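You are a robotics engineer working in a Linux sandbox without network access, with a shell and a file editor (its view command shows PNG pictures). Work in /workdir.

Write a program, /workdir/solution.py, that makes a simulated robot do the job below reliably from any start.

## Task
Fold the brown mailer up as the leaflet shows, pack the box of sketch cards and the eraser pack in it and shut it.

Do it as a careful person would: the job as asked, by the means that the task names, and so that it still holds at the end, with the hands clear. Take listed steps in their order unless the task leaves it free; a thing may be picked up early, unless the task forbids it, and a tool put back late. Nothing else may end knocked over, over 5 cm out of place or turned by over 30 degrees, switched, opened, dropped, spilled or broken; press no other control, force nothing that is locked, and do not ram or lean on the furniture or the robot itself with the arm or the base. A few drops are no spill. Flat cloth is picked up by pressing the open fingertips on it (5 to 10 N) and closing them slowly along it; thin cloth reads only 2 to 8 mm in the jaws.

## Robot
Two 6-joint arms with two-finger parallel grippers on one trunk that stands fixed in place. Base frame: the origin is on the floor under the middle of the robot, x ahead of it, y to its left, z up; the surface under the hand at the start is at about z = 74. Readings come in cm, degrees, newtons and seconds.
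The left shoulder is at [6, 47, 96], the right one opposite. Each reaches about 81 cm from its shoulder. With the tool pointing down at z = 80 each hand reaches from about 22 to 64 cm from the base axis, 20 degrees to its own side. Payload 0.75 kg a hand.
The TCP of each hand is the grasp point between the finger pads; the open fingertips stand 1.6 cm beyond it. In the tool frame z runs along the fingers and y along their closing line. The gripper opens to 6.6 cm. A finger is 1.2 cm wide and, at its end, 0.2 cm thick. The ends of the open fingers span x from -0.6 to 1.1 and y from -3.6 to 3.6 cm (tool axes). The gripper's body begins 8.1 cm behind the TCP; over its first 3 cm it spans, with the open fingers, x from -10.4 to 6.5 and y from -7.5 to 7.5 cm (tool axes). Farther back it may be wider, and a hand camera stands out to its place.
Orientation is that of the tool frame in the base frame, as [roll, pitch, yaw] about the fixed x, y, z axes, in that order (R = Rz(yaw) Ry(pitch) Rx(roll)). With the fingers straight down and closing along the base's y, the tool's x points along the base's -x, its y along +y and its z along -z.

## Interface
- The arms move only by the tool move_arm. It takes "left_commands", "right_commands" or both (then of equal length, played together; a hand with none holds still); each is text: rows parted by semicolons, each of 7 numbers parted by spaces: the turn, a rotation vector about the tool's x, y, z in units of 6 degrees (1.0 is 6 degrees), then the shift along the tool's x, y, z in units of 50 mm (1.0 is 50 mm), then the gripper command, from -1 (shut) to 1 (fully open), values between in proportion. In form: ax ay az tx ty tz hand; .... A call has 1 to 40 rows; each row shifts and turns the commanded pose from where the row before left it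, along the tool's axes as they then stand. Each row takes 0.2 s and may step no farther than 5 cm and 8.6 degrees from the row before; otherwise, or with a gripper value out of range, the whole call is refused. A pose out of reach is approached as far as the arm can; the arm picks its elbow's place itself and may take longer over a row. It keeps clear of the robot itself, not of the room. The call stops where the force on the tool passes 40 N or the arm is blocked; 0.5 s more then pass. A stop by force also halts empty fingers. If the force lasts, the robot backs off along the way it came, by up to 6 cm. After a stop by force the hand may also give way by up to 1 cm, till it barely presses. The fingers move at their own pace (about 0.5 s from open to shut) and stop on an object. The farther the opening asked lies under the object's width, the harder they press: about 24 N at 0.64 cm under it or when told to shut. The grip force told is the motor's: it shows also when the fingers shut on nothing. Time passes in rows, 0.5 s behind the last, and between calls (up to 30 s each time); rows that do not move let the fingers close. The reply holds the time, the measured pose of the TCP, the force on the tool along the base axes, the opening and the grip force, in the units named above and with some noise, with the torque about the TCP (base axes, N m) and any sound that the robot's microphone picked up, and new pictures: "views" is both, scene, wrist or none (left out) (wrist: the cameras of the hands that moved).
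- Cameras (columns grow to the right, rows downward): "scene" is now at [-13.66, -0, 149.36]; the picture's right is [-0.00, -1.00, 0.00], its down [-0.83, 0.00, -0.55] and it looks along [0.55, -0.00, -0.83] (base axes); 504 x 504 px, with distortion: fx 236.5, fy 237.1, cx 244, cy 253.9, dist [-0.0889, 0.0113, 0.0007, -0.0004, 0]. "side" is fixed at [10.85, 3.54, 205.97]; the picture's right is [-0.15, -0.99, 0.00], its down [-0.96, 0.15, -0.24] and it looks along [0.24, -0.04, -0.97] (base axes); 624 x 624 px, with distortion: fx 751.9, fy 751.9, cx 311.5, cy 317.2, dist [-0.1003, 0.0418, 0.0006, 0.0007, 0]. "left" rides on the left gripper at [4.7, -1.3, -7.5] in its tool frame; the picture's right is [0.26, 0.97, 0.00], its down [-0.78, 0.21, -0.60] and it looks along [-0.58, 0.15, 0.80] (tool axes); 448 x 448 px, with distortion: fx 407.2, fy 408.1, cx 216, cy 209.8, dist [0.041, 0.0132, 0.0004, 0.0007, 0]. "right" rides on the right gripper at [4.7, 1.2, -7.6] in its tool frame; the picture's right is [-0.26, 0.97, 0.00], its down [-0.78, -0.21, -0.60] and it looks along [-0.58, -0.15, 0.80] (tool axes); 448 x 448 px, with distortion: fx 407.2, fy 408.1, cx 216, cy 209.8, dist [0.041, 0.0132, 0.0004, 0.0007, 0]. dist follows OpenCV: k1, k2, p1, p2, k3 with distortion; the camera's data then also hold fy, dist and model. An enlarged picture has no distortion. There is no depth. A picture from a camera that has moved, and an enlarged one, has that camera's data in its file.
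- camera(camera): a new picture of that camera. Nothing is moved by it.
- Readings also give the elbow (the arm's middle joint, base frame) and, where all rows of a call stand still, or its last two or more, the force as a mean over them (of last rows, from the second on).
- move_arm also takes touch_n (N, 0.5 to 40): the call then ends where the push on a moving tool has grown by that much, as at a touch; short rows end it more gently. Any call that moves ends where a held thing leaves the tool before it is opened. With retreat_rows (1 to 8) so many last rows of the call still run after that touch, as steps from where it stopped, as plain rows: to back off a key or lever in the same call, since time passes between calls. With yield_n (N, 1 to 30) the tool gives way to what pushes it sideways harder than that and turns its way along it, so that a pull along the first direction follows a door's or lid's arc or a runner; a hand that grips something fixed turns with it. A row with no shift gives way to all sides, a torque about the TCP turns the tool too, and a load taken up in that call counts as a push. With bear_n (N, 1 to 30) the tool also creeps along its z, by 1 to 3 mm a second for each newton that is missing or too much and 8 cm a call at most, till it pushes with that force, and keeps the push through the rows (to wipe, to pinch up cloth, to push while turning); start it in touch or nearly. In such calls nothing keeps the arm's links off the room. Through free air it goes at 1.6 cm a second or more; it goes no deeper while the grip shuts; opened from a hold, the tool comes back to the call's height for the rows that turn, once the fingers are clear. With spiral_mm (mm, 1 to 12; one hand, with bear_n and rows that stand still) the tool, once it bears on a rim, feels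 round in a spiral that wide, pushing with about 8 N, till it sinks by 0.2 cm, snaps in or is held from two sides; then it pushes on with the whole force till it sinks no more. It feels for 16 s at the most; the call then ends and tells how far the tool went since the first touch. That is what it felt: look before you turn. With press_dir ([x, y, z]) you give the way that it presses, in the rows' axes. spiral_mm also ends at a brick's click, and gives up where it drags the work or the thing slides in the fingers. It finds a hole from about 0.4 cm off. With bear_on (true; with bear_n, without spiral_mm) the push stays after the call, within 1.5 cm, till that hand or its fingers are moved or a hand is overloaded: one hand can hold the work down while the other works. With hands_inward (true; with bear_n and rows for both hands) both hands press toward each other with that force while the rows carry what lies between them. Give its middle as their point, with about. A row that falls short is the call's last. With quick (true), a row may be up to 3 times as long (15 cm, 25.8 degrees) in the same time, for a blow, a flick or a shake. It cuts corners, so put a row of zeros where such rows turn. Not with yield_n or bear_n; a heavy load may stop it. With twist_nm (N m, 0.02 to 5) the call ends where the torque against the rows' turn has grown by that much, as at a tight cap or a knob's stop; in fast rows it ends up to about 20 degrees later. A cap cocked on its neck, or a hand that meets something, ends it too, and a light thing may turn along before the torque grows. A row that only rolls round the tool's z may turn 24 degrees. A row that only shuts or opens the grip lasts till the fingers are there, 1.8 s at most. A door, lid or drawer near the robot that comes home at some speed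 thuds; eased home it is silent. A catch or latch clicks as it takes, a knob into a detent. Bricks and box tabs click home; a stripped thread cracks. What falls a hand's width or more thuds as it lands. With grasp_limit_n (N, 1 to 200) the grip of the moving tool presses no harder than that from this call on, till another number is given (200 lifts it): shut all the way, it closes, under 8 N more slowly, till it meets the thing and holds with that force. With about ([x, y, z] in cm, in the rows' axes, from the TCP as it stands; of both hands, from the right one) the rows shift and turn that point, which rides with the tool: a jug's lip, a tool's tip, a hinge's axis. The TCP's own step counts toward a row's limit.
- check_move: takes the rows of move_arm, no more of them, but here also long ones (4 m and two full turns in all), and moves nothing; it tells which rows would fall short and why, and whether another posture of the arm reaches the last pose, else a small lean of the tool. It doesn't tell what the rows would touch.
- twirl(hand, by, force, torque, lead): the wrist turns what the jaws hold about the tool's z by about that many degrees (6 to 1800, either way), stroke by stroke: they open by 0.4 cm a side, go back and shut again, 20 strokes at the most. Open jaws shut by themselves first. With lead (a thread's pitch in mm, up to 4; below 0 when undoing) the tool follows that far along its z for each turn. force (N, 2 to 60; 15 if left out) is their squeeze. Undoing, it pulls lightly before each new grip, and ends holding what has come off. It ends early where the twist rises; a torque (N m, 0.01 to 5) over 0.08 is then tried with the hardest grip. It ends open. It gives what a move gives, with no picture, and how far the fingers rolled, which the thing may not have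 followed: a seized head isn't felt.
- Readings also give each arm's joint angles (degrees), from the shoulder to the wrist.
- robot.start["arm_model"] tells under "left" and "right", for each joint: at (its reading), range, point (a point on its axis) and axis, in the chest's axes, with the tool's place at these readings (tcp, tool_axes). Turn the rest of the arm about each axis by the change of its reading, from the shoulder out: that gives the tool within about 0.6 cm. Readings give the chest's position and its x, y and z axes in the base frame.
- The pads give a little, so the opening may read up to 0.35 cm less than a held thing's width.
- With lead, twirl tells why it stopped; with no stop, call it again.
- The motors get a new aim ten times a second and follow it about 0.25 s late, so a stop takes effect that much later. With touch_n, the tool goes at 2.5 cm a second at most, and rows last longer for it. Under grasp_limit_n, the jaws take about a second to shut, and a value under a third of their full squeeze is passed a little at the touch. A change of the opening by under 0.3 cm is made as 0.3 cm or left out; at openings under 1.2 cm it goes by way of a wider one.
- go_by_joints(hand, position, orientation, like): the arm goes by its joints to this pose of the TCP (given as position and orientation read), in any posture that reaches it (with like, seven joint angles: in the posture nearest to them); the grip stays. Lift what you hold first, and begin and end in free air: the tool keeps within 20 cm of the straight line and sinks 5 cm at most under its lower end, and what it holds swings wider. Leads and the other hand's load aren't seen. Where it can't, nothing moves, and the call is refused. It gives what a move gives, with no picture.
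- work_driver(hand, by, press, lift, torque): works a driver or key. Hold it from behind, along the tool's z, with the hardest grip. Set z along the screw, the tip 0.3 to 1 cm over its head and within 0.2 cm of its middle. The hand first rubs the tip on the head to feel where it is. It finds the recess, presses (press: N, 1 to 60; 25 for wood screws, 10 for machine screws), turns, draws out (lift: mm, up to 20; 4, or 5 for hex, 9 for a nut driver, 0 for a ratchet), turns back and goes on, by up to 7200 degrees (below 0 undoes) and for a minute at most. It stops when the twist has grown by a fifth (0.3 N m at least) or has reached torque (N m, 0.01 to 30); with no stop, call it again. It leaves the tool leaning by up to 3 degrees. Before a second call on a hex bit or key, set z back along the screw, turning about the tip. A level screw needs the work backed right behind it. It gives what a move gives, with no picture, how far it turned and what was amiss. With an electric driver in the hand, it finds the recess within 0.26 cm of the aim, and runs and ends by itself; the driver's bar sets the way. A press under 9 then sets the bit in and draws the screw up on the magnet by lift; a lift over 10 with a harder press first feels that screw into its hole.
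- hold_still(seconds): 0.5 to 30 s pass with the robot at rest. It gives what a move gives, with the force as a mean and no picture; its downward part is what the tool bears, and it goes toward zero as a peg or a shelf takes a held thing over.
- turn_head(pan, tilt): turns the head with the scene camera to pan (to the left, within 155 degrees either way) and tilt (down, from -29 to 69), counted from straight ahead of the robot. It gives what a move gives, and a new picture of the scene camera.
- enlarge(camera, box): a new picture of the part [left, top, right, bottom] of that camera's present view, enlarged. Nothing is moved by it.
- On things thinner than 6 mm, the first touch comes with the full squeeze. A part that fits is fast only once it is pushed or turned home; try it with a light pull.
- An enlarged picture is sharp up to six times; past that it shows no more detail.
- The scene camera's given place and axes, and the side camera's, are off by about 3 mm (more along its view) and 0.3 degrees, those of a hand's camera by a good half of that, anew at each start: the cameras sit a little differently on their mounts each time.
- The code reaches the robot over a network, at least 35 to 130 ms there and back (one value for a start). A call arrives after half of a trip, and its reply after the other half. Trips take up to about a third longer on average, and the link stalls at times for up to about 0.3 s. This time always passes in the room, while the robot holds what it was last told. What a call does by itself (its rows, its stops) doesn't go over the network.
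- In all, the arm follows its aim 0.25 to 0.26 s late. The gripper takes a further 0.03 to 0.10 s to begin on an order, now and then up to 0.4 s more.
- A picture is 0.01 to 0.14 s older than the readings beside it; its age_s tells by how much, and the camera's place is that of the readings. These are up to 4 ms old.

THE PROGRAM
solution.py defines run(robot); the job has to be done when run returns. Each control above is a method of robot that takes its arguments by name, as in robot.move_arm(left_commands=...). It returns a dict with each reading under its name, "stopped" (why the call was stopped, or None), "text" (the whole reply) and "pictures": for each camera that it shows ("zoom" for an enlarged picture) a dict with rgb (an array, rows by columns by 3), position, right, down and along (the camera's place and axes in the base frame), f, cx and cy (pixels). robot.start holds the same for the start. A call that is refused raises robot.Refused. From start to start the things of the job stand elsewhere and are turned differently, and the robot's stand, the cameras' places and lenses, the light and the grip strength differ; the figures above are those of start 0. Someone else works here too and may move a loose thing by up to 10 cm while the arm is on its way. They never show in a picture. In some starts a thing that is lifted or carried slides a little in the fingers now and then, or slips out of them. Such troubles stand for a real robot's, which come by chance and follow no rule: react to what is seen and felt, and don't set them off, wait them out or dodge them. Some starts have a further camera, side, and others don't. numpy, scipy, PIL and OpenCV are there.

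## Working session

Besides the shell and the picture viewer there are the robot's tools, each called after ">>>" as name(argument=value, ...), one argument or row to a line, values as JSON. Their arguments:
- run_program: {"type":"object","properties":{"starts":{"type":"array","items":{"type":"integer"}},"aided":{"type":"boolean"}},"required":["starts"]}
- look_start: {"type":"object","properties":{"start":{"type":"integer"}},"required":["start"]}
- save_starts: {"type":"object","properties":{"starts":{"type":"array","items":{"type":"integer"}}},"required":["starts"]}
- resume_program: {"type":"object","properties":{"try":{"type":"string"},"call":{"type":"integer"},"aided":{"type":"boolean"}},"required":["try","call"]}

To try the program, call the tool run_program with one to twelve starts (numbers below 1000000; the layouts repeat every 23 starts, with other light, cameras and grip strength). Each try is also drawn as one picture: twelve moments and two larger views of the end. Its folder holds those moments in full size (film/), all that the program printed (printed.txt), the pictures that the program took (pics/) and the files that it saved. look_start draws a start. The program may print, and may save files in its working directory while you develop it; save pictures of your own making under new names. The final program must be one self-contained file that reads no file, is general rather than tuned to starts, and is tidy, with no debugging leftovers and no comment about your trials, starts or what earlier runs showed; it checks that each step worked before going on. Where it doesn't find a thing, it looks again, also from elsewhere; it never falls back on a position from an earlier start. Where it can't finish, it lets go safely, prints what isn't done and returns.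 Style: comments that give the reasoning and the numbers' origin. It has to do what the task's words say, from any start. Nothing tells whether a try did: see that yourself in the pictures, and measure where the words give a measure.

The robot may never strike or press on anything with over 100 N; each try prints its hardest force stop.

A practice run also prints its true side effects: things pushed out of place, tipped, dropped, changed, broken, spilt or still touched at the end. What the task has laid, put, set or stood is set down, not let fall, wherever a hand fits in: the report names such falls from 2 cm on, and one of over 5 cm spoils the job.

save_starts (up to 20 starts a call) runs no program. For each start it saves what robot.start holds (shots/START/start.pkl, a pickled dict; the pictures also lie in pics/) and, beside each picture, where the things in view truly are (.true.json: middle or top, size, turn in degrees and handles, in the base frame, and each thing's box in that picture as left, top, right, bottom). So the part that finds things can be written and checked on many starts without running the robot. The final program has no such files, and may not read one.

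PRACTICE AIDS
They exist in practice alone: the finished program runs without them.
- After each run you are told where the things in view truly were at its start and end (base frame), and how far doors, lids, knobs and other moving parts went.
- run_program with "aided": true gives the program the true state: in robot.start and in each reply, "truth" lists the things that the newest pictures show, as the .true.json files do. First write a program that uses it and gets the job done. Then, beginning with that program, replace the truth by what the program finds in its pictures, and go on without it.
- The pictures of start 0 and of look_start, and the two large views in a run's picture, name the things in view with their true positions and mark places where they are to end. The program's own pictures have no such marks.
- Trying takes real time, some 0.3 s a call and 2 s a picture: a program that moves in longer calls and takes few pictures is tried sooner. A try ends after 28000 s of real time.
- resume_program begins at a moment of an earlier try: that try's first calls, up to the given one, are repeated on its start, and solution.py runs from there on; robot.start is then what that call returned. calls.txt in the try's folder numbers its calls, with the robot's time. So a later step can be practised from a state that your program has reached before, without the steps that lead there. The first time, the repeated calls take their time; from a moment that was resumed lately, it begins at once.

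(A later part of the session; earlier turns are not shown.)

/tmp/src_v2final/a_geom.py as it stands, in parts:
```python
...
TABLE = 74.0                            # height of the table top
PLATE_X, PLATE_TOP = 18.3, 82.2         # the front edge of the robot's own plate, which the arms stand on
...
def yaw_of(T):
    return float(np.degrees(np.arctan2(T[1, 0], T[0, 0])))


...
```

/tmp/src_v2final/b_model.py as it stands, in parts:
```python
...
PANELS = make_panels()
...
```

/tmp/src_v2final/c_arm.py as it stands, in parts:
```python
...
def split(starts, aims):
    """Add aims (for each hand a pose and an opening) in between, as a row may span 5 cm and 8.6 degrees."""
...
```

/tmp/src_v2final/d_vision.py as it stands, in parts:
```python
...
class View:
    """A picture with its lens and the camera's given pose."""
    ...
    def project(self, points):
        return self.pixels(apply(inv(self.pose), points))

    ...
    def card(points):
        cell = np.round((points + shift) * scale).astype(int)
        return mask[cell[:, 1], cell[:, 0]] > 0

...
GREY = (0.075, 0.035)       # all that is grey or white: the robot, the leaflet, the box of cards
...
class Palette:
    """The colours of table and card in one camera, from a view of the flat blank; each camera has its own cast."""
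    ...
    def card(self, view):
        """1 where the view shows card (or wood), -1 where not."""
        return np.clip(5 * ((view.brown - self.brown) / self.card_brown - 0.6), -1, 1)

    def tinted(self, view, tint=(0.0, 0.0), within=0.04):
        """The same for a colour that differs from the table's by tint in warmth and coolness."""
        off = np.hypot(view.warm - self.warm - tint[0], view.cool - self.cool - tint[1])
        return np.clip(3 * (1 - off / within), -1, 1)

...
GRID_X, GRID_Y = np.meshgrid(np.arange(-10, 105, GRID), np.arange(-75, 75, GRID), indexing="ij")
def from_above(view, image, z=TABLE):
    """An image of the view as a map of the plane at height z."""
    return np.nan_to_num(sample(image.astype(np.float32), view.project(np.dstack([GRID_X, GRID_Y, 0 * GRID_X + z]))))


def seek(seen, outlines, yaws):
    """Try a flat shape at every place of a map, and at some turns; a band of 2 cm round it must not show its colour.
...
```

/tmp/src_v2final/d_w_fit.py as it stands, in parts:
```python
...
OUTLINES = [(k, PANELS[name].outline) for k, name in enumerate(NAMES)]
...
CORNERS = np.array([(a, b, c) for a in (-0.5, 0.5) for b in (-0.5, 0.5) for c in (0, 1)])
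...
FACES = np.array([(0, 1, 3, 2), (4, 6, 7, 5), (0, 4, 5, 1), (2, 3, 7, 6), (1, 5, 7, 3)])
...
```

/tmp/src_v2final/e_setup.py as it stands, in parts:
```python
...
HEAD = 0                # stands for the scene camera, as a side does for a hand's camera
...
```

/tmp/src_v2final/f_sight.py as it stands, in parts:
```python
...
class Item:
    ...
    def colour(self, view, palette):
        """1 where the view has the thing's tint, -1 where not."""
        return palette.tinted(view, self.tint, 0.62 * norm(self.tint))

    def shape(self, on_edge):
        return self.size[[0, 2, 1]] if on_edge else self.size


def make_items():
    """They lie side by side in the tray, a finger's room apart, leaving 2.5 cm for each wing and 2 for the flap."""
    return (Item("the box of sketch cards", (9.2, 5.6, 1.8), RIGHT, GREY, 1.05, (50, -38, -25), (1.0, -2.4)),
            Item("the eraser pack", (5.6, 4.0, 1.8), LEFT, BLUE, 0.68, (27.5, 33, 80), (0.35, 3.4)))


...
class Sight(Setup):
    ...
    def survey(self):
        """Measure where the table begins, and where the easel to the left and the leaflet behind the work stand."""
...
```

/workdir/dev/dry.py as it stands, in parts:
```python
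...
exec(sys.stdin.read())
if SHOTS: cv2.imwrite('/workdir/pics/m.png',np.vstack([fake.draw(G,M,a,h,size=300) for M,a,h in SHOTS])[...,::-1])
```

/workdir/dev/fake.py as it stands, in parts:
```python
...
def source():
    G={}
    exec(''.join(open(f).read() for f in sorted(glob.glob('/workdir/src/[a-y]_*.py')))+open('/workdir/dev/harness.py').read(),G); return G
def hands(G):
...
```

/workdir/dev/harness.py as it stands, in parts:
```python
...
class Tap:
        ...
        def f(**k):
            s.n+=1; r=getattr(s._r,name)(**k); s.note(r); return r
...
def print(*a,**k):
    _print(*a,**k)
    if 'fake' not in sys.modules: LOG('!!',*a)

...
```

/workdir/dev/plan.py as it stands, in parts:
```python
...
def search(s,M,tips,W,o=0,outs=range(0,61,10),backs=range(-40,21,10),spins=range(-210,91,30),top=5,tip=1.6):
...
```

```bash
cd /workdir; cat dev/fake.py | head -90; cat dev/mk.sh
```

```text
"""Offline stand-in: ideal kinematics, joint limits, clearances, drawings."""
import sys,glob,pickle,numpy as np,cv2
from scipy.spatial import ConvexHull, cKDTree
def _box(x,y,z): return np.array([[a,b,c] for a in x for b in y for c in z],float)
def _finger(sg):
    P=[]
    for z,x0,x1,y0,y1 in ((0,-.6,.6,0,.2),(-5.3,-2.25,1.95,.42,2.4),(-6.6,-2.85,2.6,.55,2.6),(-9,-2.1,1.9,.55,2.6)):
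        P+=list(_box((x0,x1),(sg*y0,sg*y1),(z,)))
    return np.array(P)
def _hull(P):
    h=ConvexHull(P); S=[]
    for s in h.simplices:
        a,b,c=P[s]; n=int(max(np.linalg.norm(a-b),np.linalg.norm(a-c),np.linalg.norm(b-c))/.7)+1
        S+=[a+(b-a)*i/n+(c-a)*k/n for i in range(n+1) for k in range(n+1-i)]
    S=np.array(S); S=S[np.unique(np.round(S/.35).astype(int),axis=0,return_index=True)[1]]
    return dict(P=P,eq=h.equations,S=np.vstack([S,P]),tri=h.simplices)
PARTS={'f+':_hull(_finger(1)),'f-':_hull(_finger(-1)),'rail':_hull(np.vstack([_box((-1.9,1.9),(-7.5,7.5),(-8.9,-11.7)),_box((-3.9,2.9),(-2.2,2.2),(-10.2,-12))])),
 'd405':_hull(np.array([[x,y,z] for z,x in ((-11.2,-10.5),(-13.7,-11.7),(-15.6,-7.3),(-15,-3.8),(-13,-3.8),(-12.6,-6.5)) for y in (-2.2,2.2)])),
 'cam':_hull(np.array([[x,y,z] for z,x in ((-8.6,5.4),(-9.8,6.4),(-11,4.7),(-9.8,3.8)) for y in (-2.4,2.4)])),
 'wrist':_hull(np.array([[3.8*np.cos(a),3.8*np.sin(a),z] for a in np.arange(8)*np.pi/4 for z in (-12,-24)]))}
def part_poses(T,o):
    out={}
    for n in PARTS:
        D=np.eye(4); D[1,3]={'f+':o/2,'f-':-o/2}.get(n,0); out[n]=T@D
    return out
def _ap(T,P): return P@T[:3,:3].T+T[:3,3]
def sd(n,T,W):
    Q=(W-T[:3,3])@T[:3,:3]; e=PARTS[n]['eq']; return (Q@e[:,:3].T+e[:,3]).max(1)
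def hand_hand(Ta,oa,Tb,ob):
    A,B=part_poses(Ta,oa),part_poses(Tb,ob); best=(99,)
    for a in A:
        W=_ap(A[a],PARTS[a]['S'][::2])
        for b in B:
            if np.linalg.norm(W.mean(0)-_ap(B[b],PARTS[b]['P']).mean(0))>20: continue
            d=sd(b,B[b],W).min()
            if d<best[0]: best=(round(float(d),1),a,b)
    return best
def hand_room(T,o):
    best=(99,); fb=99
    for a,P in part_poses(T,o).items():
        W=_ap(P,PARTS[a]['S'])
        pl=np.maximum(W[:,0]-18.3,W[:,2]-82.2).min()
        if pl<best[0]: best=(round(float(pl),1),a,'plate')
        t=W[:,2].min()-74
        if a[0]!='f' and t<best[0]: best=(round(float(t),1),a,'table')
    return best
_PS={}
def panel_samples(G,name):
    if name not in _PS:
        o=G['PANELS'][name].outline; lo,hi=o.min(0),o.max(0)
        P=[(u,v) for u in np.arange(lo[0],hi[0],.4) for v in np.arange(lo[1],hi[1],.4) if cv2.pointPolygonTest(o.astype(np.float32),(float(u),float(v)),False)>=0]
        for a,b in zip(o,np.roll(o,-1,0)):
            n=int(np.linalg.norm(a-b)/.2)+1; P+=[a+(b-a)*i/n for i in range(n)]
        _PS[name]=np.c_[np.array(P),np.full(len(P),.125)]
    return _PS[name]
def hand_card(G,M,ang,T,o,lim=.6):
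    F=G['panel_frames'](ang); out=[]
    PP=part_poses(T,o)
    for n in F:
        W=_ap(M@F[n],panel_samples(G,n))
        for a,P in PP.items():
            d=sd(a,P,W).min()-.125
            if d<lim: out.append((n,a,round(float(d),2)))
    return out
def draw(G,M,ang,hands,views=((0,0),(90,0),(0,89),(35,35)),size=380,half=20,centre=(2,0,7),label=''):
    """views: (azimuth, elevation); azimuth 0 looks from the robot, 90 from the left"""
    F=G['panel_frames'](ang); polys=[]; Mi=np.linalg.inv(M)
    for n,p in G['PANELS'].items():
        polys.append((_ap(F[n],np.c_[p.outline,np.full(len(p.outline),.125)]),(215,170,110),1))
    for k,(T,o) in enumerate(hands):
        for a,P in part_poses(Mi@T,o).items():
            W=_ap(P,PARTS[a]['P'])
            for t in PARTS[a]['tri']: polys.append((W[t],(110,130,220) if k==0 else (220,110,120),0))
    ims=[]
    for az,el in views:
        az,el=np.radians([az,el]); fw=np.array([np.cos(az)*np.cos(el),-np.sin(az)*np.cos(el),-np.sin(el)]); r=np.array([-np.sin(az),-np.cos(az),0]); dn=np.cross(fw,r)
        im=np.full((size,size,3),245,np.uint8); zb=np.full((size,size),1e9); s=size/2/half; yy,xx=np.mgrid[:size,:size]; edges=[]
        for P,c,e in polys:
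            Q=np.c_[(P-centre)@r*s+size/2,(P-centre)@dn*s+size/2,(P-centre)@fw]
            nrm=np.sum(np.cross(Q,np.roll(Q,-1,0)),0); n3=np.sum(np.cross(P,np.roll(P,-1,0)),0); n3/=np.linalg.norm(n3)+1e-9
            if e: edges.append(Q)
            if abs(nrm[2])<1e-3: continue
            m=np.zeros((size,size),np.uint8); cv2.fillPoly(m,[np.round(Q[:,:2]).astype(np.int32)],1); iy,ix=np.nonzero(m)
            z=np.clip(Q[0,2]-(nrm[0]*(ix-Q[0,0])+nrm[1]*(iy-Q[0,1]))/nrm[2],Q[:,2].min(),Q[:,2].max()); ok=z<zb[iy,ix]
            zb[iy[ok],ix[ok]]=z[ok]; im[iy[ok],ix[ok]]=np.array(c)*(.6+.4*abs(n3@[.3,.5,.81]))
        for Q in edges:
            for a,b in zip(Q,np.roll(Q,-1,0)):
                L=a+(b-a)*np.linspace(0,1,int(np.linalg.norm((a-b)[:2]))+2)[:,None]; ix,iy=np.round(L[:,:2]).astype(int).T
                ok=(ix>=0)&(iy>=0)&(ix<size)&(iy<size); ix,iy,z=ix[ok],iy[ok],L[ok,2]; vis=z<zb[iy,ix]+.4
                im[iy[vis],ix[vis]]=(60,30,0); h=~vis&(np.arange(len(ix))%4==0); im[iy[h],ix[h]]=(120,80,40)
#!/bin/bash
# build a development solution.py from src/*, the harness and the experiment on stdin
cd /workdir; cat src/[a-y]_*.py dev/harness.py - > solution.py; python3 -m py_compile solution.py; rm -rf __pycache__
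```

```bash
cd /workdir; cat > dev/topmap.py <<'E'
"""top view of the overview picture of some runs: python3 dev/topmap.py run..."""
import sys,glob,json; sys.path.insert(0,'/workdir/dev'); import fake,numpy as np,cv2
G=fake.source(); globals().update({k:v for k,v in G.items() if k[0]!='_'})
def load(p):
    d=json.load(open(p[:-4]+'.json')); d['rgb']=cv2.imread(p)[...,::-1]; return View(d)
def overview(run):
    z=sorted(glob.glob('/workdir/runs/%s/pics/*_zoom.png'%run)); vs=[load(p) for p in z[:6]]
    return min(vs[1:],key=lambda v:v.f[0])
if __name__=='__main__':
    ims=[]
    for run in sys.argv[1:]:
        v=overview(run); xs,ys=np.meshgrid(np.arange(100,15,-.16),np.arange(75,-60,-.16),indexing='ij')
        px=v.project(np.dstack([xs,ys,0*xs+74])).astype(np.float32); im=cv2.remap(np.ascontiguousarray(v.rgb),px[...,0],px[...,1],cv2.INTER_LINEAR)
        for x in range(20,100,10): cv2.line(im,(0,int((100-x)/.16)),(12,int((100-x)/.16)),(255,255,0)); cv2.putText(im,str(x),(14,int((100-x)/.16)+4),0,.4,(255,255,0))
        for y in range(-50,80,10): cv2.putText(im,str(y),(int((75-y)/.16)-8,im.shape[0]-14),0,.4,(255,255,0))
        for x in range(20,100,10):
            for y in range(-50,80,10): cv2.circle(im,(int((75-y)/.16),int((100-x)/.16)),1,(255,0,0),-1)
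        ims.append(im)
    cv2.imwrite('/workdir/pics/m.png',np.vstack(ims)[...,::-1])
E
python3 dev/topmap.py 099_start166 099_start182; cat dev/layouts.py | head -40; sed -n 90,120p dev/fake.py
```

```text
LAY=[((31.8,-3.1,-107),(51.7,-25.3,31),(53.6,14.7,-160)),((39.2,-14.4,-89),(54.5,-30.6,164),(55.5,4.5,-156)),((36.1,1.2,-97),(46.7,-21,114),(49.8,29,160)),((33.2,-1.1,-122),(35.2,-29.3,-79),(54.3,23.3,-133)),((35.9,-5.5,-121),(50.4,-34.3,160),(63.7,12.1,114)),((37.5,9.1,-109),(52.5,-27.2,132),(61.3,29.7,168)),((33.8,-2,-107),(48.8,-25,-50),(29.8,25.6,105)),((32.3,4,-87),(35.5,-26.8,113),(50,33.9,5)),((34,1.2,-102),(45.2,-25.2,77),(51.1,20.3,-157)),((31.5,-7.1,-78),(50.6,-29.5,93),(54,19.8,-167)),((31.1,2.7,-88),(44,-31.3,-50),(53.5,23.2,83)),((36.6,-5.9,-82),(54.8,-19.6,155),(55.1,31.8,-24))]
                im[iy[vis],ix[vis]]=(60,30,0); h=~vis&(np.arange(len(ix))%4==0); im[iy[h],ix[h]]=(120,80,40)
        ims.append(im)
    im=np.hstack(ims); cv2.putText(im,label,(3,14),0,.45,(0,0,0),1); return im
def source():
    G={}
    exec(''.join(open(f).read() for f in sorted(glob.glob('/workdir/src/[a-y]_*.py')))+open('/workdir/dev/harness.py').read(),G); return G
def hands(G):
    st=pickle.load(open('/workdir/shots/2/start.pkl','rb')); return {s:G['Hand'](s,st) for s in (1,-1)}
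def reach(G,h,T,via=None):
    """joint angles reached by a straight move from the parked pose"""
    A=via if via is not None else G['pose']([32,h.side*27,100],G['aim'](h.side,10,0,-60)); q=h.inverse(A,h.at)
    for f in np.linspace(0,1,12): q=h.inverse(G['between'](A,T,f),q)
    w=T[:3,3]-21.55*T[:3,2]-[6,h.side*47,96]
    bad=(q<h.limits[:,0]+4).any() or (q>h.limits[:,1]-4).any() or np.linalg.norm(w)>59
    return ('BAD ' if bad else '')+'r=%.1f q=%s'%(np.linalg.norm(w),q.astype(int))
```

View /workdir/pics/m.png

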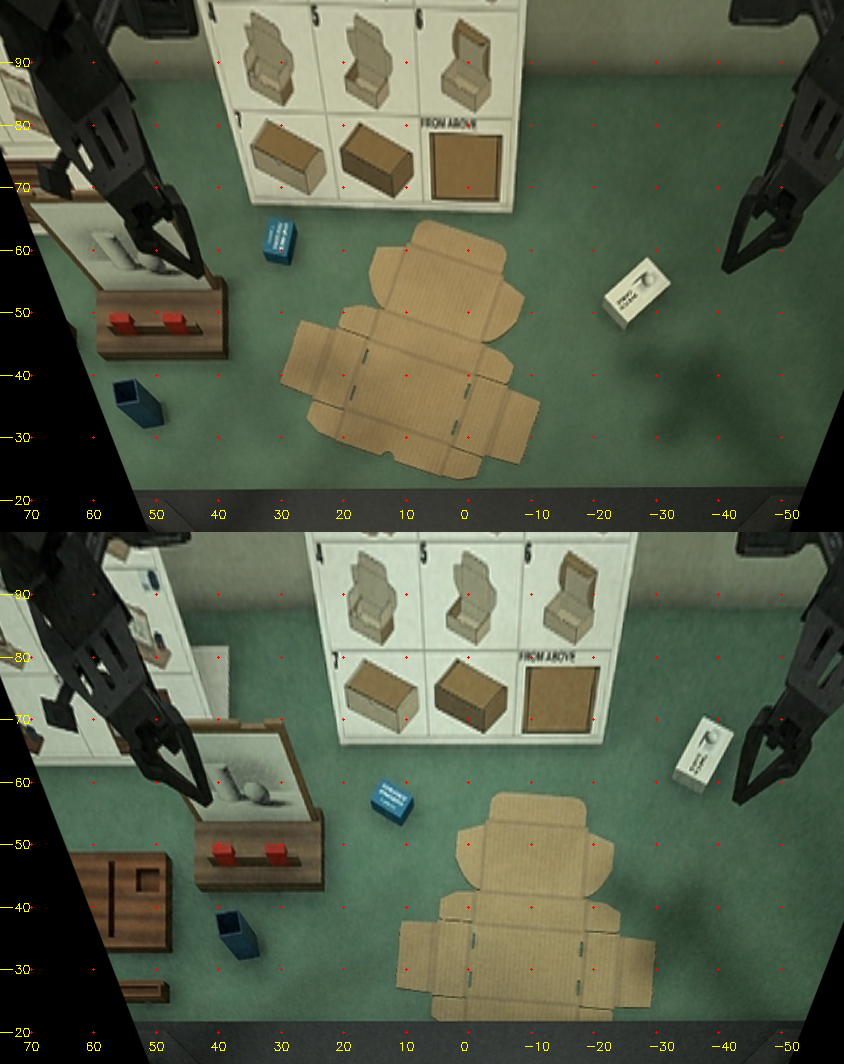

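```bash
cd /workdir; cat > dev/lay2.py <<'E'
"""collects the layouts' geometry from the pictures of earlier runs -> /tmp/lay2.pkl"""
import sys,glob,json,pickle; sys.path.insert(0,'/workdir/dev'); from topmap import *
out={}
for d in sorted(glob.glob('/workdir/runs/0[89]*_start*'),reverse=True):
    run=d.split('/')[-1]; k=int(run.split('start')[1])%23
    if k in out: continue
    z=sorted(glob.glob(d+'/pics/*_zoom.png'))
    if len(z)<5 or int(z[0].split('/')[-1][:3])>12: continue
    first=load(z[0]); v=overview(run)
    j=object.__new__(Job); pal=Palette(load(z[1])); j.palettes={HEAD:pal}; j.overview=lambda:v
    j.M,sc=seek(from_above(v,pal.card(v)),[o for _,o in OUTLINES],range(-90,91,3)); j.angles={n:0. for n in PANELS if n!='floor'}
    j.survey(); its=[]
    for it in make_items():
        seen=(it.colour(v,pal)>0)&(v.bright>it.brightness*pal.bright); seen=from_above(v,seen,TABLE+1.8)
        seen*=(GRID_X>PLATE_X+3)&(GRID_X<np.where(GRID_Y<-28,80,j.leaflet_x-1.5)); seen*=(GRID_Y<j.easel_y-1)|(GRID_X<j.easel_x)
        A,s=seek(seen,[(CORNERS*it.size)[FACES[-1],:2]],range(0,180,15)); its.append((round(A[0,3],1),round(A[1,3],1),round(yaw_of(A)),round(s,2)))
    white=from_above(v,(pal.tinted(v,GREY)>0)&(v.bright>1.2*pal.bright))
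    band=white[(GRID_X[:,0]>j.leaflet_x)&(GRID_X[:,0]<j.leaflet_x+1.3)].max(0)>.5; ys=GRID_Y[0][band]
    runs=[(round(r[0],1),round(r[-1],1)) for r in np.split(ys,np.flatnonzero(np.diff(ys)>1.5)+1) if len(r)>3]
    out[k]=dict(M=(round(j.M[0,3],1),round(j.M[1,3],1),round(yaw_of(j.M))),easel=(round(j.easel_x,1),round(j.easel_y,1)),leaflet=round(j.leaflet_x,1),table=round(j.table_x,1),items=its,white=runs,run=run)
for k in sorted(out): print(k,str(out[k]).replace('np.float64','').replace("'",''))
pickle.dump(out,open('/tmp/lay2.pkl','wb'))
E
python3 dev/lay2.py | tr -d '()' | cut -c1-230
```

```text
0 {M: 32.0, -3.4, -18, easel: 43.2, 28.6, leaflet: 64.4, table: 22.4, items: [51.6, -25.4, 30, 0.79, 53.2, 14.2, 15, 0.74], white: [-31.8, 10.2, 35.0, 43.0, 45.8, 49.4, 54.2, 70.6], run: 099_start161}
1 {M: 38.8, -13.8, 0, easel: 42.8, 24.6, leaflet: 66.4, table: 22.0, items: [53.6, -29.8, 165, 0.76, 54.4, 5.0, 30, 0.67], white: [-30.6, 12.2, 31.8, 45.8, 58.6, 70.2], run: 099_start162}
2 {M: 37.2, 0.6, -6, easel: 44.4, 38.6, leaflet: 65.6, table: 23.6, items: [47.6, -21.0, 105, 0.85, 50.8, 28.6, 165, 0.77], white: [-16.6, -14.2, -12.2, 25.4, 47.0, 49.8, 54.6, 70.6], run: 099_start163}
3 {M: 33.2, -1.8, -30, easel: 43.2, 33.4, leaflet: 67.6, table: 22.0, items: [34.8, -29.4, 105, 0.9, 53.6, 22.6, 45, 0.74], white: [-19.0, 23.0, 55.8, 63.0, 67.8, 71.4], run: 099_start164}
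4 {M: 36.0, -5.8, -30, easel: 48.0, 23.8, leaflet: 68.8, table: 23.6, items: [50.0, -34.6, 165, 0.8, 63.2, 11.8, 120, 0.71], white: [-39.4, 3.8, 29.0, 45.4, 57.4, 72.2], run: 099_start165}
5 {M: 37.2, 9.4, -18, easel: 42.8, 39.0, leaflet: 66.8, table: 22.0, items: [52.0, -26.2, 135, 0.85, 60.4, 29.8, 165, 0.74], white: [-7.0, 35.0, 57.8, 69.8], run: 099_start166}
6 {M: 34.0, -1.8, -18, easel: 43.2, 33.8, leaflet: 63.6, table: 22.0, items: [48.4, -25.0, 135, 0.8, 29.6, 25.8, 105, 0.7], white: [-25.4, -23.0, -20.6, 11.8, 41.4, 43.4, 46.2, 49.8, 55.0, 69.8], run: 099_start167}
7 {M: 32.8, 3.8, 3, easel: 38.8, 38.6, leaflet: 62.4, table: 22.4, items: [35.6, -26.6, 105, 0.86, 50.0, 33.8, 0, 0.71], white: [-18.6, 23.8], run: 099_start168}
8 {M: 34.0, 1.8, -12, easel: 42.8, 34.6, leaflet: 63.6, table: 21.6, items: [44.8, -24.6, 75, 0.85, 50.4, 21.0, 30, 0.74], white: [-23.0, 19.4, 42.2, 45.0, 48.2, 51.0, 56.2, 70.2], run: 092_start100}
9 {M: 32.0, -7.4, 12, easel: 43.2, 28.6, leaflet: 65.6, table: 22.0, items: [50.8, -29.4, 90, 0.84, 53.6, 19.8, 15, 0.67], white: [-30.6, 11.8, 36.2, 44.6, 62.2, 70.6], run: 092_start101}
10 {M: 31.6, 2.6, 3, easel: 43.2, 39.0, leaflet: 65.2, table: 22.0, items: [44.0, -31.0, 135, 0.81, 53.2, 23.4, 90, 0.72], white: [-8.2, 25.8, 55.8, 69.4], run: 087_start79}
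11 {M: 36.8, -6.6, 9, easel: 43.6, 38.2, leaflet: 65.6, table: 22.4, items: [54.4, -19.8, 150, 0.72, 54.8, 31.0, 150, 0.77], white: [-21.8, 11.8, 53.0, 68.2], run: 092_start103}
12 {M: 30.4, 4.2, -21, easel: 38.4, 38.6, leaflet: 60.4, table: 22.8, items: [41.6, -21.8, 0, 0.84, 49.2, 18.2, 60, 0.68], white: [-22.2, 19.8, 51.8, 69.0], run: 098_start35}
13 {M: 33.2, -4.2, 18, easel: 43.2, 29.0, leaflet: 64.4, table: 22.0, items: [55.2, -29.8, 45, 0.82, 52.0, 17.8, 150, 0.74], white: [-19.0, 23.4, 36.2, 44.2, 47.0, 50.6, 55.4, 56.6, 61.8, 70.6], run: 093_start13}
14 {M: 30.4, -6.6, 12, easel: 42.8, 29.0, leaflet: 63.6, table: 22.0, items: [39.2, -34.6, 90, 0.88, 39.6, 20.6, 15, 0.72], white: [-35.8, -33.8, -31.8, -1.0, 35.8, 44.2, 57.0, 69.8], run: 093_start14}
15 {M: 30.4, 8.2, -12, easel: 38.4, 39.4, leaflet: 61.2, table: 22.0, items: [42.4, -18.2, 105, 0.86, 51.2, 30.2, 165, 0.66], white: [-17.8, 19.0, 54.2, 69.0], run: 093_start15}
16 {M: 34.0, -5.4, 21, easel: 44.0, 29.0, leaflet: 66.0, table: 23.2, items: [56.4, -25.8, 135, 0.75, 43.6, 23.0, 0, 0.66], white: [-17.0, 12.2, 36.2, 43.4, 55.0, 56.6, 62.2, 71.4], run: 093_start16}
17 {M: 35.6, 6.6, -33, easel: 43.2, 29.0, leaflet: 65.6, table: 22.0, items: [53.2, -23.4, 105, 0.85, 60.8, 15.4, 135, 0.62], white: [-32.6, 9.4, 36.2, 43.0, 53.8, 57.0, 61.8, 70.6], run: 093_start17}
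18 {M: 38.8, -15.4, 6, easel: 48.8, 19.4, leaflet: 70.4, table: 24.0, items: [54.0, -38.6, 75, 0.81, 42.4, 11.0, 30, 0.67], white: [-32.6, 9.8, 24.6, 44.6, 62.6, 65.0, 70.2, 73.0], run: 099_start179}
19 {M: 35.6, 3.0, -9, easel: 43.6, 38.6, leaflet: 68.0, table: 22.4, items: [46.4, -20.6, 45, 0.87, 57.2, 24.2, 105, 0.72], white: [-27.4, 15.0, 56.6, 69.4], run: 096_start19}
20 {M: 32.4, -18.2, 27, easel: 43.2, 23.4, leaflet: 62.8, table: 22.0, items: [54.0, -39.0, 75, 0.78, 50.4, 5.8, 15, 0.73], white: [-7.0, 22.2, 29.0, 41.8, 45.0, 48.2, 53.4, 69.8], run: 099_start181}
21 {M: 30.8, -9.0, -6, easel: 42.8, 23.4, leaflet: 66.0, table: 22.0, items: [62.8, -36.6, 150, 0.85, 56.0, 12.2, 60, 0.69], white: [-41.8, -35.0, -21.4, 20.6, 30.2, 43.8, 56.6, 67.8], run: 099_start182}
22 {M: 30.8, -11.4, -12, easel: 43.6, 24.2, leaflet: 65.6, table: 22.4, items: [44.0, -41.4, 135, 0.83, 41.2, 13.0, 60, 0.64], white: [-17.0, 13.0, 30.2, 44.2, 57.0, 69.8], run: 099_start183}
```

```bash
cd /workdir; python3 - <<'E'
import re,glob,numpy as np
seen=set()
for f in sorted(glob.glob('runs/*/log.txt')):
    last={}; moved=False; st=f.split('/')[1].split('_')[1]
    for l in open(f):
        m=re.match(r'FIND (.*?) \(.*true \((\S+) (\S+) (\S+)\)',l)
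        if m:
            p=np.array([float(x) for x in m.groups()[1:]])
            if m.group(1) in last and moved==m.group(1):
                d=p-last[m.group(1)]
                if np.hypot(*d[:2])>1.5 and (st,m.group(1),round(p[0])) not in seen:
                    seen.add((st,m.group(1),round(p[0]))); print(f.split('/')[1],m.group(1)[4:10],last[m.group(1)][:2],'by',np.round(d,1),'|%.1f|'%np.hypot(*d[:2]))
            last[m.group(1)]=p; moved=False
        m=re.search(r'as (.*) is not where it was seen',l)
        if m: moved=m.group(1)
E
```

```text
066_start23 box of [40.63 -7.23] by [-1.5 -1.   1. ] |1.8|
069_start34 eraser [27.67 33.15] by [ 5.8 -6.4  2. ] |8.6|
069_start46 box of [ 49.97 -43.36] by [4.8 5.1 0. ] |7.0|
069_start47 box of [ 49.38 -43.42] by [-1.1  4.9  2. ] |5.0|
074_start51 eraser [61.07 29.75] by [-4.6  4.7 -1. ] |6.6|
074_start55 eraser [27.71 27.34] by [-5.9 -4.7  1. ] |7.5|
074_start56 eraser [53.58 23.19] by [ 5.3  7.3 -1. ] |9.0|
082_start70 box of [ 54.99 -29.79] by [ 6.  -2.9  0. ] |6.7|
082_start71 eraser [27.58 33.04] by [4.1 3.2 1. ] |5.2|
087_start79 box of [ 49.86 -37.97] by [-7.   3.8 -1. ] |8.0|
092_start101 eraser [27.74 27.53] by [ 6.7 -5.4  4. ] |8.6|
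092_start97 box of [ 52.18 -27.27] by [ 6.1  4.  -3. ] |7.3|
098_start44 box of [ 63.35 -37.59] by [-0.1 -6.2  4. ] |6.2|
```

```bash
cd /workdir; nproc; ls runs/099_start179; ls runs/099_start179/film | tr '\n' ' '; echo; awk '{print $1,$2,$4}' runs/099_start179/calls.txt | sed -n 25,100p | tr '\n' ';'; echo; awk '{print $1,$2,$4}' runs/099_start179/calls.txt | grep -n go_by | tr '\n' ';'; python3 dev/topmap.py 099_start165 098_start35
```

```text
2
calls.txt
film
film.png
pics
printed.txt
solution.py
00_0s.png 01_35s.png 02_62s.png 03_102s.png 04_153s.png 05_203s.png 06_318s.png 07_416s.png 08_597s.png 09_843s.png 10_939s.png 11_1041s.png 
25 47.2 enlarge;26 56.6 move_arm;27 57.4 move_arm;28 57.5 enlarge;29 57.9 camera;30 60.1 move_arm;31 61.7 move_arm;32 63.5 move_arm;33 68.1 move_arm;34 69.6 move_arm;35 70.6 move_arm;36 72.2 move_arm;37 75.1 move_arm;38 77.5 move_arm;39 81.4 move_arm;40 82.2 go_by_joints;41 83.1 go_by_joints;42 83.2 enlarge;43 84.4 enlarge;44 84.6 enlarge;45 85.1 enlarge;46 85.3 enlarge;47 89.8 move_arm;48 90.0 enlarge;49 90.3 camera;50 92.5 move_arm;51 94.1 move_arm;52 96.0 move_arm;53 102.3 move_arm;54 104.0 move_arm;55 105.6 move_arm;56 108.2 move_arm;57 108.4 enlarge;58 109.1 enlarge;59 109.2 enlarge;60 118.7 move_arm;61 120.6 move_arm;62 120.7 enlarge;63 122.5 move_arm;64 126.4 move_arm;65 127.9 move_arm;66 131.6 move_arm;67 131.7 enlarge;68 135.9 move_arm;69 136.0 enlarge;70 137.9 move_arm;71 139.4 move_arm;72 140.8 move_arm;73 144.5 move_arm;74 144.6 enlarge;75 152.6 move_arm;76 152.7 enlarge;77 154.8 move_arm;78 158.0 move_arm;79 160.3 move_arm;80 165.5 move_arm;81 166.8 move_arm;82 169.2 move_arm;83 173.3 move_arm;84 180.6 move_arm;85 180.7 enlarge;86 182.8 move_arm;87 190.7 move_arm;88 197.6 move_arm;89 199.6 move_arm;90 202.6 move_arm;91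 203.5 move_arm;92 207.7 move_arm;93 211.6 move_arm;94 217.2 hold_still;95 221.7 move_arm;96 223.3 move_arm;97 225.9 move_arm;98 226.0 enlarge;99 237.3 move_arm;100 237.4 enlarge;
3:3 5.3 go_by_joints;4:4 6.2 go_by_joints;40:40 82.2 go_by_joints;41:41 83.1 go_by_joints;171:171 478.1 go_by_joints;172:172 479.0 go_by_joints;312:312 843.9 go_by_joints;313:313 844.8 go_by_joints;
```

View /workdir/pics/m.png

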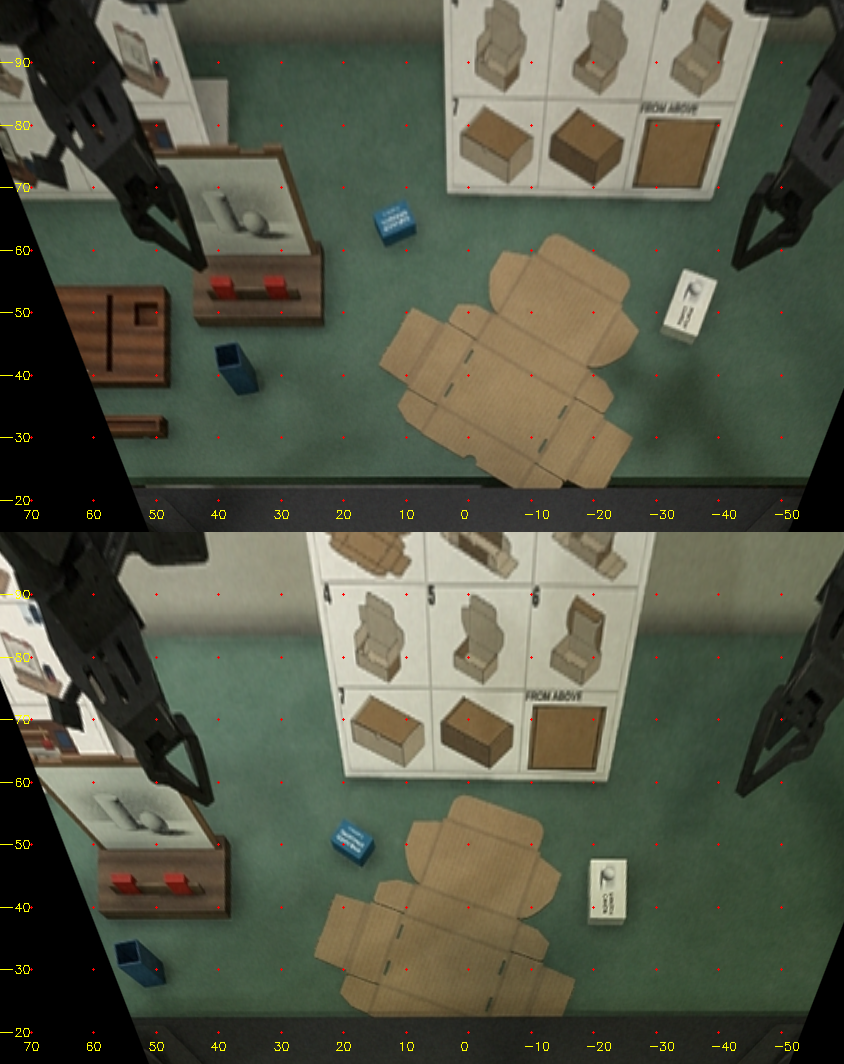

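```bash
cd /workdir; awk '{print $1,$2,$4}' runs/099_start179/calls.txt | sed -n 145,176p | tr '\n' ';'; echo; echo; sed -n '/==== stage 5/,/==== stage 6/p' runs/098_start41/log.txt | cut -c1-150
```

```text
145 392.8 move_arm;146 395.1 move_arm;147 401.4 move_arm;148 416.0 hold_still;149 421.1 move_arm;150 422.6 move_arm;151 425.6 move_arm;152 425.7 enlarge;153 434.6 move_arm;154 434.7 enlarge;155 436.9 move_arm;156 437.1 enlarge;157 446.4 move_arm;158 448.1 move_arm;159 452.7 move_arm;160 454.6 move_arm;161 455.5 move_arm;162 456.7 move_arm;163 458.3 move_arm;164 461.2 move_arm;165 463.6 move_arm;166 465.2 move_arm;167 466.9 move_arm;168 469.9 move_arm;169 471.8 move_arm;170 477.3 move_arm;171 478.1 go_by_joints;172 479.0 go_by_joints;173 479.1 enlarge;174 492.1 move_arm;175 492.2 enlarge;176 494.3 move_arm;

==== stage 5
  #147 come:934<hold | r -1.7 -3.6 1.2 lag 0.0 0.4 0.2 F 1 0 2 o0.00
  #149 hold:958<hold_floor | r -1.6 -3.4 0.4 lag -0.1 0.2 -0.1 F -5 -7 23 o0.00
FOLLOW (38.47 -8.43 0.3) (38.57 -8.32 0.1) err (-0.02 -0.07 -0.0)
  #151 come:934<fold_ear | l -11.3 15.3 5.7 lag -0.2 -0.0 -0.0 F -1 2 1 o4.37
  #152 fold_ear:1486<fold_ears | l -12.1 11.8 2.1 lag -0.2 -0.1 0.1 F -2 3 2 o4.37
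  #153 sweep:1481<fold_ear | l -4.6 9.6 1.8 lag -0.3 -0.3 0.3 F -2 4 2 o5.45
  #154 sweep:1481<fold_ear | l -5.0 7.1 2.8 lag -0.4 -0.4 0.2 F -2 4 1 o2.30
  #155 fold_ear:1492<fold_ears | l -5.3 6.8 2.8 lag -0.0 -0.1 0.2 F -4 10 7 o0.50
  #156 sweep:1481<fold_ear | l -5.1 10.3 1.5 lag 0.1 -0.1 0.3 F 2 -3 -4 o5.33
  #157 leave:927<fold_ear | l -6.9 35.1 30.1 lag 0.4 0.2 -0.1 F 1 1 -2 o5.33
FOLLOW (38.57 -8.32 0.1) (38.64 -8.33 -0.4) err (-0.04 -0.07 0.1)
  #159 come:934<fold_ear | l 12.7 15.1 4.8 lag 0.3 0.1 0.3 F -4 4 2 o4.42
  #160 fold_ear:1486<fold_ears | l 13.0 11.7 1.4 lag -0.0 -0.0 0.2 F -5 4 2 o4.42
  #161 sweep:1481<fold_ear | l 5.3 9.6 2.0 lag -0.3 -0.4 0.1 F -4 3 2 o5.40
  #162 sweep:1481<fold_ear | l 5.6 7.0 2.8 lag -0.2 -0.3 0.2 F -4 4 2 o2.30
  #163 fold_ear:1492<fold_ears | l 5.8 6.9 2.9 lag -0.4 -0.2 0.1 F -4 4 1 o0.48
  #164 sweep:1481<fold_ear | l 5.0 10.3 1.5 lag 0.0 -0.1 0.3 F 3 -3 -4 o5.38
  #165 leave:927<fold_ear | l -7.1 35.2 30.3 lag 0.3 0.1 -0.3 F -1 -1 -2 o5.38
  #166 leave:927<unhold | r -6.8 -18.9 30.0 lag 0.3 0.2 0.0 F -1 1 -2 o0.00
LOOK #167 t478 (38.78 -8.26 -0.4) err (0.02 -0.06 0.1) tilt 0 misfit [1.3] front=86 Inl=2 FEl=94 BEl=95
saved s5 call 167 t 477.5
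==== stage 6
```

```bash
cd /workdir; sed -n 1,200p dev/harness.py | cut -c1-220 | head -120
```

```text
# ---- development harness
import pickle, glob, os, copy, traceback
np.set_printoptions(precision=2, suppress=True, linewidth=200)
TN={'front wall':'front','back wall':'back','lid':'lid'}
for _s in SIDES:
    for _a,_b in (('outer wall','outer'),('wall top','rim'),('inner wall','inner'),('front ear','front ear'),('back ear','back ear'),('lid wing','wing')): TN[NAME[_s]+' '+_a]=(_b,_s)
def short(n): return n if isinstance(n,str) else ''.join(w[0] for w in n[0].split()).upper()+{'outer':'u','rim':'m','inner':'n','wing':'g'}.get(n[0],'')+'LR'[n[1]<0].lower()
class Tap:
    def __init__(s,robot,n=0):
        s._r=robot; s.start=robot.start; s.Refused=robot.Refused; s.n=n; s.truth={}; s.fresh={}; s.t=0; s.note(robot.start)
    def note(s,r):
        s.t=r.get('t',s.t)
        for t in r.get('truth') or []:
            n=t['name'].replace('brown mailer ',''); n=TN.get(n,'tuck' if 'tuck' in n else n); s.truth[n]=t; s.fresh[n]=s.n
        if r.get('stopped') or 'heard' in r.get('text',''): LOG('   keys',[k for k in r if not k.startswith(('left_','right_'))])
        if 'text' in r:
            for l in r['text'].split('\n'):
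                if l and not l.startswith(('left_','right_','left joints','right joints','t:','chest','head','picture')) and 'it has an f' not in l and 'stops so far' not in l and 'truth' not in l: LOG('   >>',l[:200])
    def __getattr__(s,name):
        def f(**k):
            s.n+=1; r=getattr(s._r,name)(**k); s.note(r); return r
        return f
_LOGF=[None]; _print=print
def LOG(*a):
    if _LOGF[0] is None: _LOGF[0]=open('log.txt','w')
    _print(*a,file=_LOGF[0],flush=True)
def true_M(job):
    t=job.robot.truth['brown mailer']; return flat_pose(t['centre'][0],t['centre'][1],74.,t['yaw']+90)
def true_angles(job): return {k:v['now'] for k,v in job.robot.truth.items() if 'now' in v}
def T(job,label='',cam='scene',half=20):
    if cam=='scene': job.zoom(apply(job.M,[2,0,3]),half)
    elif cam=='side':
        c=View(job.side_pic); Q=apply(inv(c.given),apply(job.M,[2,0,3])); x,y=c.pixels(Q); d=half/Q[2]*c.f[0]
        job.robot.enlarge(camera='side',box=[int(x-d),int(y-d),int(x+d),int(y+d)])
    elif cam: job.robot.camera(camera=cam)
    R=job.robot; t=R.truth.get('brown mailer')
    if t: LOG('T#%d'%R.n,label,t['centre'],t['yaw']+90,'tilt',t['tilt'],' '.join('%s=%.0f%s'%(short(k),v['now'],'' if R.fresh[k]==R.n else '?') for k,v in sorted(R.truth.items(),key=lambda kv:str(kv[0])) if 'now' in v an
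def S(job,*sides):
    for s in sides:
        h=job.arms[s]; Mi=inv(job.M)
        LOG('  #%d'%job.robot.n,NAME[s][0],'at',(Mi@h.now)[:3,3],'lag',Mi[:3,:3]@h.lag,'F',Mi[:3,:3]@h.force,'o',h.width,'w%d'%h.q_read[4])
def save(job,name):
    r=job.robot; job.__dict__.pop('_mis',0); job.robot=job.arms.robot=None
    pickle.dump((to_plain(job.__dict__),r.n,r.truth),open('state_%s.pkl'%name,'wb')); job.robot=job.arms.robot=r
    LOG('saved',name,'call',r.n,'t',r.t)
def to_plain(o):
    if isinstance(o,dict): return {k:to_plain(v) for k,v in o.items()}
    if isinstance(o,(list,tuple)): return type(o)(to_plain(v) for v in o)
    if type(o).__name__ in globals() and hasattr(o,'__dict__'): return {'__cls__':type(o).__name__,'d':to_plain(o.__dict__)}
    return o
def from_plain(o):
    if isinstance(o,dict):
        if '__cls__' in o:
            x=object.__new__(globals()[o['__cls__']]); x.__dict__=from_plain(o['d']); return x
        return {k:from_plain(v) for k,v in o.items()}
    if isinstance(o,(list,tuple)): return type(o)(from_plain(v) for v in o)
    return o
def load(robot,cls,run,name):
    d,n,truth=pickle.load(open(glob.glob('/workdir/runs/%s*/state_%s.pkl'%(run,name))[0],'rb'))
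    job=object.__new__(cls); job.__dict__=from_plain(d); job.robot=job.arms.robot=Tap(robot,n)
    job.arms.__dict__.setdefault('adrift',job.arms.__dict__.pop('stopped',{1,-1})); job.arms.__dict__.setdefault('cramped',False)
    for h in job.arms.hands.values(): h.__dict__.setdefault('barred',[])
    for k,v in truth.items(): job.robot.truth.setdefault(k,v); job.robot.fresh.setdefault(k,0)
    return job
def fresh(robot,cls):
    job=cls(Tap(robot)); return job
T_=T
def noted(job,angles): return lambda f:f
def Q(job,s,label=''):
    h=job.arms[s]; LOG('  q',label,h.q_read.astype(int),'err',h.q_goal-h.q_read,'way',h.way.round(0).astype(int),'lag',h.lag,'F',h.force)
def truth_pose(job):
    R=job.robot; A=[];B=[]; F=panel_frames(true_angles(job))
    for k,t in R.truth.items():
        if 'pivot' in t and R.fresh[k]==R.n and k in PANELS and (PANELS[k].parent=='floor' or k[0] in('rim','inner') and abs(R.truth.get(('outer',k[1]),{}).get('now',99))<5):
            A.append(apply(F[PANELS[k].parent],PANELS[k].hinge)[:2]); B.append(t['pivot'][:2])
    t=R.truth['brown mailer']; A=np.array(A+[[0,0]]); B=np.array(B+[t['centre'][:2]])
    f=lambda x:np.r_[(A@turn(Z,x[2])[:2,:2].T+x[:2]-B).ravel()/.04,(x[2]-t['yaw']-90)/.3]
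    return least_squares(f,[*t['centre'][:2],t['yaw']+90],loss='soft_l1').x
def sync(job,label='',off=(-.67,0,-.45)):
    T(job,label); x=truth_pose(job)+off; job.M=flat_pose(x[0],x[1],74,x[2]); job.angles=true_angles(job)
def true_item(job,name,off=(-.67,0)):
    t=job.robot.truth[name]; return flat_pose(t['centre'][0]+off[0],t['centre'][1]+off[1],74,t['yaw'])

# ---- automatic log of the moves
import sys
JOB=[None]; WATCH=set()
_move=Arms.move
def logged_move(self,paths,grip=None,push=None,**k):
    fr=sys._getframe(1); names=[]
    while fr and len(names)<2:
        if fr.f_code.co_name not in('<lambda>','step','until','logged_move'): names.append((fr.f_code.co_name,fr.f_lineno))
        fr=fr.f_back
    job=JOB[0]
    try: return _move(self,paths,grip,push,**k)
    finally:
        if job is not None and not getattr(job,'dry',0):
            Mi=inv(job.M) if job.M is not None else np.eye(4); o=''
            for s in SIDES:
                if s in paths or s in (grip or {}) or s in (push or {}):
                    h=self[s]; f=lambda v,d:' '.join('%.*f'%(d,x) for x in v)
                    o+=' | %s %s lag %s F %s o%.2f'%(NAME[s][0],f((Mi@h.now)[:3,3],1),f(Mi[:3,:3]@h.lag,1),f(Mi[:3,:3]@h.force,0),h.width)
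            LOG('  #%d %s:%d<%s%s'%(job.robot.n,*names[0],names[1][0],o))
            if names[0][0] in WATCH or names[1][0] in WATCH and names[0][0] not in('leave','come'): T(job,'')
Arms.move=logged_move
DATA=[]
def pack_view(v): return dict(png=cv2.imencode('.png',v.rgb)[1],f=v.f,centre=v.centre,dist=v.dist,given=v.given,pose=v.pose)
def keep(job,kind,**more):
    """a record for working on the vision offline"""
    R=job.robot; DATA.append(dict(kind=kind,n=R.n,views=[pack_view(v) for v in VIEWS],hands=[(h.now,h.opening) for h in job.arms.hands.values()],
        truth=copy.deepcopy(R.truth),fresh=dict(R.fresh),D=getattr(job,'D',None),palettes={k:dict(vars(p)) for k,p in job.palettes.items()},**more))
    pickle.dump(DATA[-1],open('data2.pkl','ab')); DATA.clear(); VIEWS.clear()
VIEWS=[]
TRUE_NAME={RIGHT:'box of sketch cards',LEFT:'eraser pack'}
def aided_M(job):
    x=truth_pose(job); return job.D@flat_pose(x[0],x[1],74,x[2])
def aided_item(job,item):
    t=job.robot.truth[TRUE_NAME[item.side]]; return job.D@flat_pose(t['centre'][0],t['centre'][1],t['foot_top_z'][0],t['yaw'])
def P3(T): return '(%.2f %.2f %.1f)'%(T[0,3],T[1,3],yaw_of(T))
class Logged:
    """uses no truth; logs it where there is some"""
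```

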